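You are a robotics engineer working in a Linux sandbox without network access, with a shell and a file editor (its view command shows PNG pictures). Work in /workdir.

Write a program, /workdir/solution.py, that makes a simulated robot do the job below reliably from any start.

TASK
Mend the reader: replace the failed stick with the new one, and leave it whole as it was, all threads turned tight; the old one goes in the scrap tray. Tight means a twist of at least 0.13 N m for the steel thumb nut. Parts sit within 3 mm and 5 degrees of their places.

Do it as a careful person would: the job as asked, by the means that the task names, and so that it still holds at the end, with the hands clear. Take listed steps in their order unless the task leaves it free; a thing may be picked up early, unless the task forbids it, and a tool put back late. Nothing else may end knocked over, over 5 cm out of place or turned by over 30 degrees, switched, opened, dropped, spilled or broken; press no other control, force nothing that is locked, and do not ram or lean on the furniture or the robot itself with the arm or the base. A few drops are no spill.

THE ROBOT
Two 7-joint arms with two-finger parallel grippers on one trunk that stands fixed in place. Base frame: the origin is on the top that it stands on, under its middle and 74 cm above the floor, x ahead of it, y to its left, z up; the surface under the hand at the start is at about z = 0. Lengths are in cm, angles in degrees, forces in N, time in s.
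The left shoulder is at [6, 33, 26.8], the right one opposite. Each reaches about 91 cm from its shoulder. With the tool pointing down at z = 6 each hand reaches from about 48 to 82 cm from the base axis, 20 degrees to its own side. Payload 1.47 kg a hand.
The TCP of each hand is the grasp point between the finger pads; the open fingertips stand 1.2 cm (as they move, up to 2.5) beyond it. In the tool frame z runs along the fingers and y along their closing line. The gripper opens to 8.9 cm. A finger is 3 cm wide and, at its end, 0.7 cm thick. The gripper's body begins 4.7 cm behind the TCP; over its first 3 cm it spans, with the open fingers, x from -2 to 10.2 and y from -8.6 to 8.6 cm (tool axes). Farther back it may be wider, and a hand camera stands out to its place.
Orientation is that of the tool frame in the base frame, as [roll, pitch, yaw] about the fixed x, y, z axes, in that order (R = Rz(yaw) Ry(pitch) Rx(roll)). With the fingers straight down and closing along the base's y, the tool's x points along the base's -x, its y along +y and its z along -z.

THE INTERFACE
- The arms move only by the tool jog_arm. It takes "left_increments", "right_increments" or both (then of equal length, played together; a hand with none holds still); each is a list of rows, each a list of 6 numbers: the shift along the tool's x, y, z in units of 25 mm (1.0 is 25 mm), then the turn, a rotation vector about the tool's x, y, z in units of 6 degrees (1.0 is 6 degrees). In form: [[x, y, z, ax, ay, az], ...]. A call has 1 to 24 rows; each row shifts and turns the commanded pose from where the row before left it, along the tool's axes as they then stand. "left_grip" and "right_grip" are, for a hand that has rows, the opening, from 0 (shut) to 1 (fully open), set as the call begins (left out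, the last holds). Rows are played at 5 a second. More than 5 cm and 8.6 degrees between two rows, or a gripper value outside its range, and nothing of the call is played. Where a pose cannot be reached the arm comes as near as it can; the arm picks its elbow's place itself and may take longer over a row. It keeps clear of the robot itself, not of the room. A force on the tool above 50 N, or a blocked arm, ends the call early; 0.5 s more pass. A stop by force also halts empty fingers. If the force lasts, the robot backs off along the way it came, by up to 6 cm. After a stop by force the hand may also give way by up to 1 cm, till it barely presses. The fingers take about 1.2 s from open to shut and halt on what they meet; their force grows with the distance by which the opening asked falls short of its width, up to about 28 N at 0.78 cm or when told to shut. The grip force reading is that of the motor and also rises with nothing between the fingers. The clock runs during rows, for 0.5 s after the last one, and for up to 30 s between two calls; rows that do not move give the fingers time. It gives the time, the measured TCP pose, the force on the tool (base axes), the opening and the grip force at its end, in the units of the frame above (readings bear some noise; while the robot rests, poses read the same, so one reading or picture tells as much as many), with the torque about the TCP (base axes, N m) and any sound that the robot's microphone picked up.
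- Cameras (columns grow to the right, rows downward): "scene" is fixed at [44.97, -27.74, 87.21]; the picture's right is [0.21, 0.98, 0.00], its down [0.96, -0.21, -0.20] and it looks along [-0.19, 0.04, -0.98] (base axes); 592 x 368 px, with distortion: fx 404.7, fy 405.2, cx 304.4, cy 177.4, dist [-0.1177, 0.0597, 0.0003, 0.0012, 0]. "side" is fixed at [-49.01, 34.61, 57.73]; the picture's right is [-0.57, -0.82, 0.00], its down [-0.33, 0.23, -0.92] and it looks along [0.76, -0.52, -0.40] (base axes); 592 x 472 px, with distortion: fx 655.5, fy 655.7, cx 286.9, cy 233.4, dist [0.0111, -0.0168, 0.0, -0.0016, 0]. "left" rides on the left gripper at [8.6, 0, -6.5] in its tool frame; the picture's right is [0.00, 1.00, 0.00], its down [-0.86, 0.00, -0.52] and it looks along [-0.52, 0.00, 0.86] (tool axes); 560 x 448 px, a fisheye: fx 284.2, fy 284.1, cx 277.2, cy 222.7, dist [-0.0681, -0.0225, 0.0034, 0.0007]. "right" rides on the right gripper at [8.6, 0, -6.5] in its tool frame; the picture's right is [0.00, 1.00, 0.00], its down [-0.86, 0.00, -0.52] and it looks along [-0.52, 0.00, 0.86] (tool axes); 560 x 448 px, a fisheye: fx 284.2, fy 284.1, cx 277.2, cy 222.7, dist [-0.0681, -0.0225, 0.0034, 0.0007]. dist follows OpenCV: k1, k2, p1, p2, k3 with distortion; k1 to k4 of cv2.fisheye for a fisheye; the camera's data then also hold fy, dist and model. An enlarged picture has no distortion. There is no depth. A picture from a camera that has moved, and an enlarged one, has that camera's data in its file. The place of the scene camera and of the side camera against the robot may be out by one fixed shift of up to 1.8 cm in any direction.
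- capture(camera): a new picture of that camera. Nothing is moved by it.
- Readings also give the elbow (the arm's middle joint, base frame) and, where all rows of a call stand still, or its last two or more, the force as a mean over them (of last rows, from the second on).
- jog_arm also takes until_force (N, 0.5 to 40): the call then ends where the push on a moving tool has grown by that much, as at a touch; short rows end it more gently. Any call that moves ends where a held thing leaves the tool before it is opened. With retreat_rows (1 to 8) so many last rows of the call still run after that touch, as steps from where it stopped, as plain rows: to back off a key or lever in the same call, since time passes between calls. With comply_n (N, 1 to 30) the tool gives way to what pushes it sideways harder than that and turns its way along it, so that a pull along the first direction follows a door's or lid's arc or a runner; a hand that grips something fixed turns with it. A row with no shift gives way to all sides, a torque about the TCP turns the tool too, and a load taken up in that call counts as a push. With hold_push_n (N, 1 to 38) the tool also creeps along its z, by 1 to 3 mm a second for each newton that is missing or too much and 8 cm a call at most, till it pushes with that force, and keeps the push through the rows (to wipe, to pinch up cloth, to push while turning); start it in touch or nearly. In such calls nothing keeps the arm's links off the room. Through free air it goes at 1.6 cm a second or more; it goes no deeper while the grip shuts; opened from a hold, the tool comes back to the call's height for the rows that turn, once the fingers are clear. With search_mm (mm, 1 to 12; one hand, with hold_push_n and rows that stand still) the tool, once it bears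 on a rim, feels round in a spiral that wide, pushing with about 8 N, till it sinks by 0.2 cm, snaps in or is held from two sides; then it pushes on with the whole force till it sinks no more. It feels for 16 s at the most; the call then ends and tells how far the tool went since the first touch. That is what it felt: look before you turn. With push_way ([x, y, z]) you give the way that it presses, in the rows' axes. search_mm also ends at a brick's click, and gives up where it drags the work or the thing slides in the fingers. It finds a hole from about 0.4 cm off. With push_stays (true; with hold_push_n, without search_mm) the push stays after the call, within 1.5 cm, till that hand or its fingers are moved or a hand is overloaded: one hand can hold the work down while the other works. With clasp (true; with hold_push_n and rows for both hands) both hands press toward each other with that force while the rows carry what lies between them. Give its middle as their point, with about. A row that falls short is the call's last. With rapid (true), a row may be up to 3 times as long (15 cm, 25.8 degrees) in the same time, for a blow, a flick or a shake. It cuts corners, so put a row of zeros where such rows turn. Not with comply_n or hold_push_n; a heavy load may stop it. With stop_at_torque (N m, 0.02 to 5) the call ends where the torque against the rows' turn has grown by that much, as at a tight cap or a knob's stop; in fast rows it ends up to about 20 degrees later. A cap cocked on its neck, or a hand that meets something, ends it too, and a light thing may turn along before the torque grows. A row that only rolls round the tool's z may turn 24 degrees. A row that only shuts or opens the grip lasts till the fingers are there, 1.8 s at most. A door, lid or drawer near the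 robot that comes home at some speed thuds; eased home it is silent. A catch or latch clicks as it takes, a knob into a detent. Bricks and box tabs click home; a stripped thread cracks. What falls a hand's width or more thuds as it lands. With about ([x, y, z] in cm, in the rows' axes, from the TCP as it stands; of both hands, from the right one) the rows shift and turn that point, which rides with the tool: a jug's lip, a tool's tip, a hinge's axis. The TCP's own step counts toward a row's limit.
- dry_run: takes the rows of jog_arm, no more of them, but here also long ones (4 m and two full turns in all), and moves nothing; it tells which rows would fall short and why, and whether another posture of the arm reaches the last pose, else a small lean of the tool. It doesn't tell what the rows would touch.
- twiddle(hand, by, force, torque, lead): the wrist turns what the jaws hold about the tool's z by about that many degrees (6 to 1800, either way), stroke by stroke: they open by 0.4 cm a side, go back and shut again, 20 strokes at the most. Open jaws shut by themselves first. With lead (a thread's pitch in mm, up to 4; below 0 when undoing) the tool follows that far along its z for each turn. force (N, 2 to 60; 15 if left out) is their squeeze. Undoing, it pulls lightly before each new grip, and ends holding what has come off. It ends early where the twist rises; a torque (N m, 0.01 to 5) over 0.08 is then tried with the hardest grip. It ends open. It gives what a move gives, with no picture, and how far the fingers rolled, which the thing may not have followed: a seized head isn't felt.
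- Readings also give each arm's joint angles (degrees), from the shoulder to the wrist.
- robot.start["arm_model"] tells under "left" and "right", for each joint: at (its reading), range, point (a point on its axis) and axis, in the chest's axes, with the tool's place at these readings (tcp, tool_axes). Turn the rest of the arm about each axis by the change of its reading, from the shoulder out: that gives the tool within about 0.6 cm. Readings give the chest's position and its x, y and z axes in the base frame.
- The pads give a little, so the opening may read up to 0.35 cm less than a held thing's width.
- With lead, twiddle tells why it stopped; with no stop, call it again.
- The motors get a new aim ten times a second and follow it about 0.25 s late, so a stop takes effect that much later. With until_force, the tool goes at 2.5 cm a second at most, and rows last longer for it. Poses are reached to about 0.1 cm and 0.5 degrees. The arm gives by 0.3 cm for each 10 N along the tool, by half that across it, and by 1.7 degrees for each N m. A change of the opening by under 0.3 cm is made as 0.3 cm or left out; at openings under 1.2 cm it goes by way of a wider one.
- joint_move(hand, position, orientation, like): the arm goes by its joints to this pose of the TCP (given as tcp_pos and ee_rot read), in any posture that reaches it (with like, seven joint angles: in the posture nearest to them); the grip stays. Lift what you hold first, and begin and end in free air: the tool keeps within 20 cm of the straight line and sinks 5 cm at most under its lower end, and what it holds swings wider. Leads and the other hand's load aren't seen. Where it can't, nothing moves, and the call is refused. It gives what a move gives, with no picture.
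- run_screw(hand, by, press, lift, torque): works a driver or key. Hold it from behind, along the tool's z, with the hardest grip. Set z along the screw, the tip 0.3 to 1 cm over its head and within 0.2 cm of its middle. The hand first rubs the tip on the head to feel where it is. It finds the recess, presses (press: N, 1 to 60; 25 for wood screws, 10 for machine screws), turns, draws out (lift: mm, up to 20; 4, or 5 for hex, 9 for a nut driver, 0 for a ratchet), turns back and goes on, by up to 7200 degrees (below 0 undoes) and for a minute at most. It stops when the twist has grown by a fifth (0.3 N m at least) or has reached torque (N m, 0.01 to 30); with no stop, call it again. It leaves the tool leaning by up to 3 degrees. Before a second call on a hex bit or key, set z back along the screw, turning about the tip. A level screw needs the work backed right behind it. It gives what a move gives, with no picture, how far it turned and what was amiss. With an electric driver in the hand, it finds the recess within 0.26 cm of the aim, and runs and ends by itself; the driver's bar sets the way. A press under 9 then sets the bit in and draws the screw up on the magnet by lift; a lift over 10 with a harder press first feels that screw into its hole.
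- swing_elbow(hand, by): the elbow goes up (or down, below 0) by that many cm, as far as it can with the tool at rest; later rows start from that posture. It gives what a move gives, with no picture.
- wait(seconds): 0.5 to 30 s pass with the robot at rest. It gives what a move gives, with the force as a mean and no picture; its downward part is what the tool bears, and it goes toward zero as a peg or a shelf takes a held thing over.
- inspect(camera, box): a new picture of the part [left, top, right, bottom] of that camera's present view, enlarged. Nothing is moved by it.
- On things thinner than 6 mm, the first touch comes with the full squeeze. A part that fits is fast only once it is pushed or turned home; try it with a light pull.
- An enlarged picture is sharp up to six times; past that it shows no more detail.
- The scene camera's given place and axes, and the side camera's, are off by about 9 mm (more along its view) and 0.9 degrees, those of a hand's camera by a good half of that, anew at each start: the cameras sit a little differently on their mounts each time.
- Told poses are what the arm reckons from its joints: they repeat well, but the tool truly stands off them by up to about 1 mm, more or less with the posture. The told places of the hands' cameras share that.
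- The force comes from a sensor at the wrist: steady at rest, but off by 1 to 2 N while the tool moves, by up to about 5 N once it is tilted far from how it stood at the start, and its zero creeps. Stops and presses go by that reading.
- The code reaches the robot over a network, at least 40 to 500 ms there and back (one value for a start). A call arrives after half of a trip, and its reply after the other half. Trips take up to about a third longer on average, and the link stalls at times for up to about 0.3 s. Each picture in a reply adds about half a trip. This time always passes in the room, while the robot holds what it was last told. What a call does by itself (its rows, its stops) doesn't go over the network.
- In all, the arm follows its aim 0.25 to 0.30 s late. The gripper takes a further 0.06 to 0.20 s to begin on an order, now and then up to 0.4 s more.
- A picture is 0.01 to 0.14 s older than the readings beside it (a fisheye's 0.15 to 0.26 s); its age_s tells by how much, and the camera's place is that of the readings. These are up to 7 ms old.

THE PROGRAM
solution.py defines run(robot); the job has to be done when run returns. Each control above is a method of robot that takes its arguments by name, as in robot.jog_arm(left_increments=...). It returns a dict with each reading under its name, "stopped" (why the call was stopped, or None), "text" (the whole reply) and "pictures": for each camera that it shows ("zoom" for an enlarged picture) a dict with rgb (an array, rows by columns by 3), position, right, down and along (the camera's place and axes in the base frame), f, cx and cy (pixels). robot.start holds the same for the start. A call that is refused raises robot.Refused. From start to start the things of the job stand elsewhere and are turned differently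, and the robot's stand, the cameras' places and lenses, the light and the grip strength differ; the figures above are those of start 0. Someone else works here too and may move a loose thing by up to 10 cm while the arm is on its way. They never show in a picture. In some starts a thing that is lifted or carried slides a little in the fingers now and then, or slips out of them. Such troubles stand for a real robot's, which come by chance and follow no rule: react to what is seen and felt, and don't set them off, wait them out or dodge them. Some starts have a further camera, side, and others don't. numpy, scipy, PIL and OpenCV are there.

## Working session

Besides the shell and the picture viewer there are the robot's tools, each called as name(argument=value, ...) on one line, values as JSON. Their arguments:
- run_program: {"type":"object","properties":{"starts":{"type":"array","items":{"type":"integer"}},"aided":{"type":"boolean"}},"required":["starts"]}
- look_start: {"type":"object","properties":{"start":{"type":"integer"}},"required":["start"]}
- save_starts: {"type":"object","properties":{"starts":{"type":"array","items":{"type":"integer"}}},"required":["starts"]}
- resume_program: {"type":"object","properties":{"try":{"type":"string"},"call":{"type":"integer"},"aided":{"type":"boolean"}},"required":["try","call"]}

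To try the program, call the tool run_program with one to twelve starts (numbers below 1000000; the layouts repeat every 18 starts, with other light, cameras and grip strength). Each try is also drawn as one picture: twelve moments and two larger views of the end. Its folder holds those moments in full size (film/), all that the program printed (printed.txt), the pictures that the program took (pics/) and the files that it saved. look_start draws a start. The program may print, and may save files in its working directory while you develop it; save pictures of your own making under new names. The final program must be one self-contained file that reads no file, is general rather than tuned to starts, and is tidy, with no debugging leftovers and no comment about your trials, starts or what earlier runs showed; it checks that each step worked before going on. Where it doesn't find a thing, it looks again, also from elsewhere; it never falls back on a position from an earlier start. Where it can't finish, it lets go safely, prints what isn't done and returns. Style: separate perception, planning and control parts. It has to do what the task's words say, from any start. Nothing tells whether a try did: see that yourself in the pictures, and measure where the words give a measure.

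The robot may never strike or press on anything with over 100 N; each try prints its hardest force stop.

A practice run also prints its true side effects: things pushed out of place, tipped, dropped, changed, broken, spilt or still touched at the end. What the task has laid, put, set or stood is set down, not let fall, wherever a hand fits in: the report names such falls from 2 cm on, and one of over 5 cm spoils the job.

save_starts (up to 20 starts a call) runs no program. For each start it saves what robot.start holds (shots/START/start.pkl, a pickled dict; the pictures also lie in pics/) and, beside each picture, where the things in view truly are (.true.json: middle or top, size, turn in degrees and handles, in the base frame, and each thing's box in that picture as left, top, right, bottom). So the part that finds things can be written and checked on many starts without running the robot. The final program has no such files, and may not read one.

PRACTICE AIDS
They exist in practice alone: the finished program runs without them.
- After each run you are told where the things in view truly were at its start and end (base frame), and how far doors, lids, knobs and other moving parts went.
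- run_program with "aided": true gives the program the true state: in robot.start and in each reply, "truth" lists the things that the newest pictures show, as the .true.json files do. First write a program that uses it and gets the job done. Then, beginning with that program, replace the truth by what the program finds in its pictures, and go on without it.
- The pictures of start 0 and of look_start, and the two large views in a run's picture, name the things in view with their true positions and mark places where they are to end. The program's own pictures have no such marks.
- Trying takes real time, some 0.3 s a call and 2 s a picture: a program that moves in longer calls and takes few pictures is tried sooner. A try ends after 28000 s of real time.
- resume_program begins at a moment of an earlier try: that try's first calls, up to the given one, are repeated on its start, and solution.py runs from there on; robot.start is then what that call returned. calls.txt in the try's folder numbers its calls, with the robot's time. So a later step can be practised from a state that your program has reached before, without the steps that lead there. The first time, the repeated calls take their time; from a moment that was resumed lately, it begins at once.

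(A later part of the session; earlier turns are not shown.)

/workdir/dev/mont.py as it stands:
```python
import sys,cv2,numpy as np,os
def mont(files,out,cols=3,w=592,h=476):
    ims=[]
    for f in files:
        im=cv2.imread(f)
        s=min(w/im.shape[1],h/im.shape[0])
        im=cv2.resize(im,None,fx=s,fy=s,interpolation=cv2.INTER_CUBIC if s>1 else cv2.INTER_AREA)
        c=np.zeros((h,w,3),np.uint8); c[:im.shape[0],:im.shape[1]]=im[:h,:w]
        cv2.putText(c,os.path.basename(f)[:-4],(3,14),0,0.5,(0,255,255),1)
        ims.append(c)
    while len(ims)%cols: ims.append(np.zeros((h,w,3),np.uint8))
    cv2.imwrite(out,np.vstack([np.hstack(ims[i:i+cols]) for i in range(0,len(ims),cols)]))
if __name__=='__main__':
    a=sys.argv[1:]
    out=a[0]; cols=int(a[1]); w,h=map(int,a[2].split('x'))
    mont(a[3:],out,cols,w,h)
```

```bash
cd /workdir && cat src/43_scout.py src/46_handler.py
```

```text
class Scout(Mover):
    """Looks for things, moving the cameras where it must."""

    FAINT, SURE, CLEAR = 0.33, 0.52, 0.74   # the ratings from which a thing is glimpsed, seen, and seen beyond doubt
    READER_SLACK = (0, 0, 0.15, 0.3, 0.3, 0)

    def __init__(self, robot):
        super().__init__(robot)
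        self.overhead = Camera(robot, "scene", doubt=3.0)
        self.overhead_pose = self.overhead.first.pose
        self.parking = Parking(self.arms, self.world, self.floor)
        self.fallen = {}    # the parts that lie anyhow, each with the views that showed it

    def view(self, arm, points=None):
        """A view from a hand, or from the overhead camera if there is no arm."""
        if arm is None:
            spheres = np.vstack([MAST[:-1]] + [each.chain.body(each.joints) for each in self.arms.values()])
            return self.overhead.view(self.overhead_pose, [Ball(ball[:3], ball[3] + 1.5) for ball in spheres], points)
        other = self.arms[other_hand(arm.name)]
        screens = [solid.grown(0.15) for solid in hand_solids(arm.pose, arm.opening)[:8]]
        if not other.at_rest:
            screens += [solid.grown(0.3) for solid in hand_solids(other.pose, other.opening)]
        return arm.camera.view(arm.pose @ arm.mount, screens, points, arm.pose)

    def all_but(self, name):
        """The other things, made a little larger so that none, and so no twin, can be taken for this one."""
        return [solid.grown(0.15) for solid in self.world.solids(without=[name, *self.world.riders(name)])]

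    def rate(self, arm, name, guess, focus=None):
        """Looks closely for a thing at about this pose."""
        shape, doubt = self.world.shape(name), (arm.camera if arm else self.overhead).doubt
        view = self.view(arm, frame_of(shape, guess, 1.3) if focus is None else around(focus, 6.5, 4.2, 1))
        slack = self.READER_SLACK if name == "reader" and arm else STILL
        ray = place_of(guess) - view.eye
        step = min(0.03 * np.linalg.norm(ray), 1.8)
        count = round(0.7 * doubt / step)
        if doubt:
            slack = (0, 0, 0.8 * step, 1, 1, 0)
        return best_of(identify(view, shape, shift(*k * step * unit(ray)) @ guess, self.all_but(name), slack)
                       for k in range(-count, count + 1))

    def sightings(self, arm, name, middle, reach):
        """Searches a whole picture for a thing and rates the likeliest places."""
        shape = self.world.shape(name)
        for _, guess in search(self.view(arm), shape, middle, reach):
            if self.world.knows(name):      # of the ways round that look alike, it is the nearest
                change = wrap(yaw_of(self.world.pose(name)) - yaw_of(guess))
                guess = guess @ turn(z=180 * (abs(change) > 90) if shape.repeat else change)
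            yield self.rate(arm, name, guess)

    def note(self, name, sightings):
        """Takes the first clear sighting, or else the best one if that is good enough; gives its rating or 0."""
        best = Sighting(0.0, None)
        for sighting in sightings:
            best = best_of([best, sighting])
            if best.rating > self.CLEAR:
                break
        if best.rating < self.SURE:
            return 0.0
        self.world.put(name, best.pose)
        return best.rating

    def spot(self, arm, name, middle, reach):
        return self.note(name, self.sightings(arm, name, middle, reach))

    def tour(self, places, height):
        """Brings an empty hand over each of the places that one can reach; yields its arm and the place."""
        for place in places:
            with contextlib.suppress(Unreachable):
                yield self.hover_over(place, height), place

    def find(self, arm, name):
        """Looks for a thing that is not where it was: nearby, from higher up, then all over the table."""
        last = self.world.pose(name)
        for height in (14, 22, 30):
            if arm.pose[2, 3] < height:
                arm.glide([lifted(arm.pose, height)])
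            if self.spot(arm, name, place_of(last), 14):
                return
        if name in GRASPS and not arm.load:
            raise Dropped(f"the {name} is not where it was")
        self.discover(name)

    def discover(self, name):
        """Searches the table about the reader: from above, then with the hands where that left doubt."""
        self.clear_view()
        middle = place_of(self.world.pose("reader")) if self.world.knows("reader") else np.array([28.0, -14.0, 0.0])
        rating = self.spot(None, name, middle, 40)
        if rating < self.CLEAR:
            places = ([place_of(self.world.pose(name))] if rating else []) + self.floor.least_known(middle)
            if not any(self.spot(arm, name, place, 18) for arm, place in self.tour(places, 27)):
                raise Failure(f"the {name} is nowhere to be seen")
        self.world.put(name, levelled(self.world.pose(name)))

    def locate(self, arm, name, focus=None):
        """Notes where a thing, with all that rides on it, is now; true if about where it was thought."""
        name = self.world.root(name)
        before = self.world.pose(name)
        if name in self.fallen:     # two views agree on it already, and glare may pale it in this one
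            if not self.follow_fallen(arm, name, [before], self.fallen[name][:2], 0.55 * self.SURE):
                raise Dropped(f"the {name} is not where it fell")
        else:
            rating, pose = self.rate(arm, name, levelled(before), focus)
            if rating > self.FAINT and near(name, before, pose, 0.6, 3):    # where it is likely, a glimpse will do
                rating = max(1.25 * rating, self.SURE)
            elsewhere = self.sightings(arm, name, place_of(before), 12)
            if not self.note(name, itertools.chain([Sighting(rating, pose)], elsewhere)):
                self.find(arm, name)
                return False
        return near(name, before, self.world.pose(name), 1.3, 8)

    def refit(self, arm, name, spans, *wider):
        """Looks how a part sits in its place or in the fingers; tells whether it was seen there.

        spans: how far to search.
        wider: further searches, each as its middle, its spans and the margin by which its fit has to be better.
        """
        guess, others = self.world.pose(name), self.world.solids(without=[name])
        shape = FALLEN_SHAPES[name] if name in self.fallen else SHAPES[name]
        view = self.view(arm, frame_of(shape, guess, 0.7))
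        slack, best = (0.03, 0.03, 0.03, 0.3, 0.3, 0.3 * bool(shape.repeat)), Sighting(0.0, None)
        for middle, each, margin in ((STILL, spans, 1), *wider):
            if best.rating * margin < 1:
                rating, pose = best_fit(view, shape, nudge(guess, middle), each, slack, others)
                best = best_of([best, Sighting(rating / margin * (rating > self.SURE), pose)])
        if best.rating:
            self.world.move(name, best.pose)
        return bool(best.rating)

    def candidates(self, arm, name, middle):
        """The three likeliest spots where a part may lie anyhow, each as its sightings and the close view."""
        shape, whole, spots = FALLEN_SHAPES[name], self.view(arm), []
        tops = self.floor.grid.grown(self.floor.terrain(self.world, without=[name]), shape.radius + 1)
        height_at = functools.partial(self.floor.grid.read, tops)
        for rough in distinct(whole, shape, search_fallen(whole, name, middle, 11, height_at, 4)):
            view = self.view(arm, frame_of(shape, rough, 2.2))
            sightings = best_first(fit_fallen([view], shape, guess, self.all_but(name), self.planner.random)
                                   for guess in [rough] + search_fallen(view, name, place_of(rough), 2.5, height_at, 1))
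            if sightings[0].rating > self.SURE:
                spots.append((sightings, view))
        return sorted(spots, key=lambda spot: -spot[0][0].rating)[:3]

    def follow_fallen(self, arm, name, guesses, views, enough):
        """Adds a view to the earlier ones of a fallen part; notes the part if they all agree, and tells so."""
        shape = FALLEN_SHAPES[name]
        views = [*views, self.view(arm, frame_of(shape, guesses[0], 2.2))]
        rating, pose = best_of(fit_fallen(views, shape, guess, self.all_but(name), self.planner.random)
                               for guess in guesses)
        if rating > enough:
            self.world.put(name, pose)
            self.fallen[name] = views
        return rating > enough

    def second_look(self, name, sightings, view):
        """Looks at such a spot from other sides; tells whether the part is there."""
        guesses = [sighting.pose for sighting in sightings]
        for side, enough in ((1, self.CLEAR), (-1, (self.CLEAR + self.SURE) / 2), (1.6, self.SURE)):
            with contextlib.suppress(Unreachable):
                arm = self.hover_over(place_of(guesses[0]), 12, yaw_of(view.tool) + side * np.array([70, 100, 130]))
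                if self.follow_fallen(arm, name, guesses, [view], enough):
                    return True
        return False

    def find_fallen(self, name):
        """Looks for a part that lies anyhow, from all sides and then farther off, until two views agree on it."""
        world, last = self.world, self.world.pose(name)
        for arm in self.arms.values():
            if arm.pose[2, 3] < 13:
                arm.glide([lifted(arm.pose, 13)], 1.5)
        offsets = np.vstack([[0, 0], polygon(0, 0, 6, 3), polygon(0, 0, 16, 6), polygon(0, 0, 30, 10)])
        if not any(self.second_look(name, *spot) for arm, place in self.tour(last[:2, 3] + offsets, 16)
                   for spot in self.candidates(arm, name, place)):
            raise Failure(f"the {name} is nowhere to be seen")
        if name in NUTS and world.pose(name)[:3, 2] @ last[:3, 2] < -0.5:      # its two faces look alike
            self.turn_over(name)
        if self.parking.lies_free(name):
            world.put(name, levelled(world.pose(name)))
            del self.fallen[name]

    def turn_over(self, nut):
        """Notes that a nut is the other way up than was thought."""
        self.world.move(nut, self.world.pose(nut) @ aslant(nut, 180))

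    def map_table(self):
        self.clear_view()
        self.floor.forget()
        self.floor.update(self.view(None), self.world)

    def map_round(self, name):
        """Looks with a hand at the table round a part, where the robot hides it from the overhead camera."""
        place, reader = place_of(self.world.pose(name)), place_of(self.world.pose("reader"))
        for share in (0.3, 0, 0.6):
            if self.floor.unseen_round(place, 8).any():
                for arm, _ in self.tour([place + share * (reader - place)], 24):
                    self.floor.update(self.view(arm), self.world, self.floor.unseen_round(place, 16))

    def align_overhead(self):
        """Corrects the overhead camera's place by the reader, which the hands have measured."""
        self.clear_view()
        measured = self.world.pose("reader")
        if self.spot(None, "reader", place_of(measured), 6):
            seen = flat(*place_of(self.world.pose("reader")), yaw_of(self.world.pose("reader")))
            if near("reader", measured, seen, 6, 3):
                self.overhead_pose, self.overhead.doubt = measured @ inverse(seen) @ self.overhead_pose, 0.0
        self.world.put("reader", measured)

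    def calibrate(self, arm):
        """Finds how the hand's camera sits on the hand, from five views of the reader."""
        for _ in range(4):
            stations = self.planner.calibration_poses(arm.name, self.world.pose("reader"))
            self.travel(arm, raised(stations[0], 6), stations[0])
            if not self.spot(arm, "reader", place_of(self.world.pose("reader")), 7):
                self.find(arm, "reader")
                continue
            shape, pose = self.world.shape("reader"), self.world.pose("reader")
            views, poses = [], []
            for station in self.planner.calibration_poses(arm.name, pose):
                if not self.travel(arm, self.planner.cleared(arm.name, station)):
                    continue
                view = self.view(arm, frame_of(shape, pose, 1.5))
                fit = fit_shape([view], shape, pose, (1.6, 1.6, 1.2, 0, 0, 2.5), (0, 0, 0, 1, 1, 0))
                if fit.found > self.SURE:
                    views.append(view)
                    poses.append(fit.pose)
                    pose = flat(*place_of(fit.pose), yaw_of(fit.pose))
            if len(views) >= 4:
                mount, pose, miss = fit_mount(views, shape, poses, arm.mount)
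                if miss < 0.9:
                    arm.mount, arm.camera.doubt = mount, 0.0
                    self.world.put("reader", pose)
                    return
        raise Failure(f"the {arm.name} camera could not be calibrated")


class Handler(Scout):
    """Takes parts, carries them and sets them down."""

    HOVER, LOAD_HOVER = 4.5, 3.0    # how far over its work a hand stops to look, empty and with a load
    TRIES = ((0, 0), (0, 0.1), (0, -0.1), (0.12, 0), (-0.12, 0))

    def __init__(self, robot):
        super().__init__(robot)
        self.half_turns = collections.Counter()     # how often running each part was laid on its side

    def goals(self, places, grasp):
        """The tool poses that put a part, held like this, in each place, and their costs."""
        tools = np.array([self.world.at(place) for place in places]) @ grasp
        drops = [0.4 if place.parent in NUTS else 0.05 if place.parent else 1.15 for place in places]
        return tools, [place.cost for place in places] + table_costs(tools, drops)

    def ways_to_hold(self, name, places):
        """The grasps of a part where it is: (spin of the part, grasp, cost)."""
        world = self.world
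        if name in self.fallen:
            options = fallen_grasps(name, world.pose(name), world.solids(without=[name]), self.planner.random)
            return [(spin, grasp, cost + self.goals(places, grasp)[1].min()) for spin, grasp, cost in options]
        free_yaw = not SHAPES[name].repeat and world.root(name) != "reader"
        return [(turn(z=yaw), *grasp) for yaw in range(0, 360, 30 if free_yaw else 360) for grasp in grasps_of(name)]

    def reach_for(self, name, places=(), swing=0.0, place_swing=0.0):
        """Brings an open hand over a part and measures it; gives the arm and the grasp.

        places: where the part may have to go next.
        """
        world = self.world
        for _ in range(5):
            options = self.ways_to_hold(name, places)
            hand, index, fold = self.planner.choose_pick(
                [world.pose(name) @ spin @ grasp for spin, grasp, _ in options], swing=swing,
                goals=(lambda k: self.goals(places, options[k][1])) if places else None, goal_swing=place_swing,
                extra=np.array([cost for _, _, cost in options]))
            spin, grasp, _ = options[index]
            world.put(name, world.offset(name) @ spin, world.parent(name))
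            arm, tool = self.use(hand), world.pose(name) @ grasp
            arm.grip(GRASPS[name].opening)
            focus = world.pose(name) if world.root(name) == "reader" else None
            with self.planner.folded(fold):
                arrived = self.travel(arm, raised(tool, self.HOVER), tool, swing)
            if arrived and self.locate(arm, name, focus):
                return arm, grasp
        raise Unreachable(f"no hand gets over the {name}")

    def come_down(self, arm, tool, way=UP):
        """Brings the fingers round a part, from that side; tells whether they got there freely."""
        above = shift(*2.4 * unit(way - way @ tool[:3, 1] * tool[:3, 1])) @ tool
        if not arm.feel(above, 6, 0.5) and arm.is_at(above):
            arm.settle(above)
            arm.zero_force()
            if arm.is_at(tool, 0.12 if arm.feel(tool, 5, 0.4) else 0.25):
                return True
        arm.dead_ends.append(tool)
        return False

    def close_on(self, arm, grasp):
        """Shuts the fingers hard; tells whether they hold something of the grasp's width."""
        arm.grip(grasp.width - 1)
        return abs(arm.opening - grasp.width) < 0.25

    def attach(self, arm, name, tool):
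        """Notes that the fingers shut on the part at this tool pose, which centred and squared it."""
        held = inverse(tool) @ self.world.pose(name)
        square = turn(y=np.degrees(np.arctan2(held[0, 2], held[2, 2]))) @ turn(z=0 if held[1, 1] > 0 else 180)
        self.world.put(name, shift(held[0, 3], 0, held[2, 3]) @ square, arm.name)

    def release(self, arm, place):
        name, topples = arm.load, place.parent is None and lean_of(place.offset) < 45
        self.world.put(name, levelled(place.offset) if topples else place.offset, place.parent)
        self.fallen.pop(name, None)
        self.half_turns[name] = 0 if place.parent or topples else self.half_turns[name] + 1
        arm.grip(GRASPS[name].opening)
        arm.rise(self.HOVER)

    def lift(self, arm, name):
        """Lifts what the fingers have shut on; puts it back and tells so if the reader comes along."""
        tool, parent, offset = arm.pose, self.world.parent(name), self.world.offset(name)
        self.attach(arm, name, tool)
        arm.feel(raised(tool, 2.2), 9, 0.25)
        if arm.push[2] > -4:
            return True
        arm.feel(tool, 8, 0.3)
        self.world.put(name, offset, parent)
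        return False

    def take(self, name, places, place_swing=0.0):
        """Picks a part up; gives the arm that has it."""
        catches = misses = 0
        for _ in range(4):
            arm, grasp = self.reach_for(name, places, place_swing=place_swing)
            is_down = self.come_down(arm, self.world.pose(name) @ grasp)
            gripped = is_down and self.close_on(arm, GRASPS[name])
            if gripped and self.lift(arm, name):
                return arm
            arm.grip(GRASPS[name].opening)
            arm.rise(self.HOVER)
            catches, misses = catches + gripped, misses + (is_down and not gripped)
            if catches == 2:
                raise Failure(f"the {name} is caught")
            if misses == 2 and self.world.root(name) != "reader":
                raise Dropped(f"the fingers missed the {name}")
        raise Unreachable(f"the {name} could not be picked up")

    def beside(self, arm, tool):
        """A tool pose to one side of this one, from which the camera sees past a long load."""
        offsets = np.array(list(itertools.product((0, -5, 5), (-7, 7))))
        sides = [self.planner.cleared(arm.name, lifted(tool @ shift(*offset), tool[2, 3])) for offset in offsets]
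        return sides[self.planner.choose_goal(arm.name, sides, np.abs(offsets[:, 0]) / 3)]

    def carry_to(self, arm, places, swing=0.0):
        """Carries the load over one of its places, measures both and gives that place."""
        world, name = self.world, arm.load
        for _ in range(5):
            tools, costs = self.goals(places, inverse(world.offset(name)))
            index = self.planner.choose_goal(arm.name, tools, costs, swing)
            place, hover = places[index], raised(tools[index], self.LOAD_HOVER)
            hides_place = place.parent and SHAPES[name].radius > 6
            focus = world.at(place) if place.parent == "reader" and not hides_place else None
            arrived = self.travel(arm, self.beside(arm, hover) if hides_place else hover, tools[index], swing)
            if arrived and (place.parent is None or self.locate(arm, place.parent, focus)):
                self.check_load(arm)
                hover = raised(self.tool_for(arm, world.at(place)), self.LOAD_HOVER)
                if not hides_place or self.follow(arm, self.planner.route(arm.name, hover, hover)[0]):
                    return place
        raise Unreachable(f"the hand does not get over the place for the {name}")

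    def check_load(self, arm):
        """Measures how the load sits in the fingers, in which it may have slid or swung."""
        wider = [(STILL, (0.4, 0.08, 0.3, 0, 5, 0), 1.03), (STILL, (1.2, 0, 0.8, 0, 18, 0), 1.13)]
        if SHAPES[arm.load].repeat:     # its many like edges can lead one wide search astray
            wider += [((x, 0, 0, 0, pitch, 0), (0.4, 0.08, 0.4, 0, 6, 0), 1.13)
                      for x in (-0.5, 0.5) for pitch in (-14, 0, 14)]
        if not self.refit(arm, arm.load, (0.12, 0.06, 0.1, 0, 2, 0), *wider):
            self.shed(arm)

    def shed(self, arm):
        """Lowers a load, however it hangs in the fingers, until the bare table bears it, and lets it go."""
        name, places = arm.load, self.parking.places(arm.load)
        tools, costs = self.goals(places, inverse(self.world.offset(name)))
        index = self.planner.choose_goal(arm.name, tools, costs)
        arm.rise(0.6 * SHAPES[name].radius)
        if not self.travel(arm, lifted(tools[index], arm.pose[2, 3]), tools[index]):
            raise Unreachable(f"the hand does not get over a place for the {name}")
        arm.feel(raised(tools[index], -0.8), 6, 0.3)
        self.release(arm, places[index])
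        raise Dropped(f"the {name} had to be put down as it hung in the fingers")

    def tool_for(self, arm, pose):
        return pose @ inverse(self.world.offset(arm.load))

    def height_over(self, arm, pose):
        return self.world.pose(arm.load)[2, 3] - pose[2, 3]

    def set_down(self, arm, pose):
        """Lowers the load to this pose, or until the fingers touch just short of it; tells whether it went."""
        droop = -carry(self.tool_for(arm, pose), finger_points(arm.opening))[:, 2].min()
        pose = raised(pose, max(droop, 0))
        tool = self.tool_for(arm, pose)
        arm.settle(raised(tool, self.height_over(arm, pose)))
        touched = arm.feel(raised(tool, 0.5), 5, 0.4) or arm.feel(raised(tool, -0.8), 3.5, 0.1)
        return touched and self.height_over(arm, pose) < 0.35 + 0.05 * SHAPES[arm.load].radius

    def thread_on(self, arm, pose, depth):
        """Starts the load on studs or in a hole that it meets so far above this pose."""
        for x, y in self.TRIES:
            tool = self.tool_for(arm, pose @ shift(x, y))
            arm.move(raised(tool, self.height_over(arm, pose)), raised(tool, depth + 0.35), pace=1.5)
            arm.settle(raised(tool, depth + 0.35))
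            arm.zero_force()
            for wiggled in (False, True):
                if wiggled:
                    arm.wiggle()
                arm.feel(raised(arm.aim, depth - 0.5 - self.height_over(arm, pose)), 4.5, 0.09)
                if self.height_over(arm, pose) < depth - 0.3:
                    return True
            arm.rise(0.5)
        return False

    def slide_on(self, arm, pose, depth):
        """Starts the load like that and lowers it all the way; tells whether it is down."""
        if not self.thread_on(arm, pose, depth):
            return False
        arm.feel(raised(arm.aim, -self.height_over(arm, pose) - 0.1), 7, 0.12)
        return self.height_over(arm, pose) < 0.18

    def put_aside(self, arm, pose):
        """Lowers the load to one of its refuges; tells whether it went."""
        if arm.load != "plug" or lean_of(pose) > 45:
            return self.set_down(arm, pose)
        self.slide_on(arm, pose, PIN_LENGTH)
        return self.height_over(arm, pose) < PIN_LENGTH - 0.3

    def refuges(self, name):
        """Where a part can wait.  The plug can't stand on its pin, so it is stood in the bore of a nut."""
        if name == "plug":
            places = [Place(nut, flat(0, 0, NUT_HEIGHT, yaw)) for nut in NUTS for yaw in range(0, 360, 45)]
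        else:
            places = self.parking.places(name)
        if name not in self.fallen or SHAPES[name].repeat:
            return places
        if name in NUTS:    # let go aslant, it topples on its face; one held upside down is put down as it is
            leans = (-40, -20, 20, 40) + (180,) * (self.world.parent(name) in HANDS)
            places += [Place(None, place.offset @ aslant(name, lean), place.cost + min(abs(lean), 80) / 20)
                       for place in places[:25] for lean in leans]
        return places + self.halfway_places(name)

    def halfway_places(self, name):
        """Where a round part that one grasp can't right is laid on its side, so that the next one can."""
        spots = [place.offset for place in self.parking.places(name, 40)]
        costs = self.planner.ease_of([spot @ shift(-2, 0, 2.6) @ pointing_down(0, -60) for spot in spots])
        costs = (costs - costs.min()) / 2 + 4 * min(self.half_turns[name], 2)
        return [Place(None, spots[k] @ aslant(name, -lean) @ turn(z=spin), costs[k] + lean / 18)
                for k in np.argsort(costs)[:12] for lean in (90, 112) for spin in (0, 180)]

    def drag(self, name):
        """Draws a loose part that no hand can take out into the open, with shut fingers on its top."""
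        self.map_round(name)
        world, planner, pose = self.world, self.planner, self.world.pose(name)
        top = [*carry(pose, (0, 0, SHAPES[name].face / 2))[:2], carry(pose, SHAPES[name].corners())[:, 2].max()]
        options = top_presses(top, (15, 30), world.solids(without=[name]))
        if not options:
            raise Failure(f"the fingers can't get at the {name} at all")
        tools, _, extra = map(np.array, zip(*options))
        shifts, costs = self.parking.drags(name)
        costs += np.min([planner.ease_of(shifts @ shift(*top[:2], 3) @ pointing_down(yaw_of(pose) + azimuth))
                         for azimuth in (0, 180)], 0)
        hand, index = planner.choose_visit(tools, goals=lambda k: (shifts @ tools[k], costs), extra=extra)
        arm = self.use(hand)
        arm.grip(2.5)
        if self.travel(arm, raised(tools[index], self.HOVER), tools[index]) and self.locate(arm, name):
            tool = shift(*place_of(world.pose(name)) - place_of(pose)) @ tools[index]
            way = shifts[planner.choose_goal(hand, shifts @ tool, costs)]
            arm.grip(0)
            if not arm.feel(raised(tool, 0.8), 6, 0.5) and arm.feel(raised(tool, -0.5), 3, 0.1):
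                arm.glide([way @ arm.aim], 0.4, hold_push_n=5, push_way=(-UP @ tool[:3, :3]).tolist())
                world.move(name, way @ world.pose(name))
            arm.rise(self.HOVER)
            arm.grip(GRASPS[name].opening)
            self.find_fallen(name)

    def move_part(self, name, places, lower, swing=0.0):
        """One try to put a part, which a hand may have already, in one of its places."""
        arm = self.arms.get(self.world.parent(name)) or self.take(name, places, swing)
        place = self.carry_to(arm, places, swing)
        if lower(arm, self.world.at(place)):
            self.release(arm, place)
            return self.confirm(arm, name)
        arm.rise(2.5)
        if place.parent is None:
            self.floor.block(carry(place.offset, SHAPES[name].corners()))
        return False

    def transfer(self, name, places=None, lower=None, swing=0.0):
        """Puts a part in one of its places, or aside if none is given.

        A part that fell, that no hand brings there in one go or that won't go in twice is first put aside,
        and one that can't even be put aside is first shed or dragged.
        lower: brings an arm's load down to a pose and tells whether it went.
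        """
        detour, stuck, misses = False, False, 0
        for _ in range(12):
            aside = places is None or detour or name in self.fallen
            try:
                if stuck:
                    stuck = detour = False
                    if self.world.parent(name) in HANDS:
                        self.shed(self.arms[self.world.parent(name)])
                    self.drag(name)
                elif aside:
                    detour = not self.move_part(name, self.refuges(name), self.put_aside)
                    if places is None and not detour:
                        return
                elif self.move_part(name, places, lower, swing):
                    return
                else:
                    misses += 1
                    detour = misses % 2 == 0
            except Dropped as drop:
                print(f"Trouble: {drop}; looking for it.")
                self.find_fallen(name)
            except Unreachable as trouble:
                print(f"Trouble: {trouble}; trying another way.")
                detour, stuck = True, aside and self.world.parent(name) in (None, *HANDS)
        raise Failure(f"the {name} does not go into its place")

    def confirm(self, arm, name):
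        """Looks whether a part that was let go stands in its place; if not, it counts as fallen."""
        world = self.world
        place = Place(world.parent(name), world.offset(name))
        if place.parent in ("reader", "tray"):
            self.locate(arm, name, world.pose(name) if place.parent == "reader" else None)
        limits = (0.35, 4) if place.parent == "reader" else (1.0, 8)
        spans = (0.5, 0.3, 0.2, 0, 2, 0) if "stick" in name else (0.5, 0.5, 0, 0, 0, 3 * bool(SHAPES[name].repeat))
        upright = lean_of(world.pose(name)) < 45
        if not (upright and self.refit(arm, name, spans) and near(name, world.at(place), world.pose(name), *limits)):
            self.find_fallen(name)
            if not (upright and near(name, world.at(place), world.pose(name), *limits)):
                return False
            self.fallen.pop(name, None)
            world.put(name, inverse(world.at(Place(place.parent, UPRIGHT))) @ world.pose(name), place.parent)
        if place.parent and SHAPES[name].repeat < 360:      # it is centred by its bore or pin
            world.put(name, place.offset, place.parent)
        return True
```

```bash
cd /workdir && python3 dev/mont.py dev/m.png 3 440x352 runs/056_start221/o_0464.jpg runs/056_start221/o_0478.jpg runs/056_start221/o_0482.jpg runs/056_start221/o_0486.jpg runs/056_start221/o_0488.jpg runs/056_start221/o_0497.jpg
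```

```text
(no output)
```

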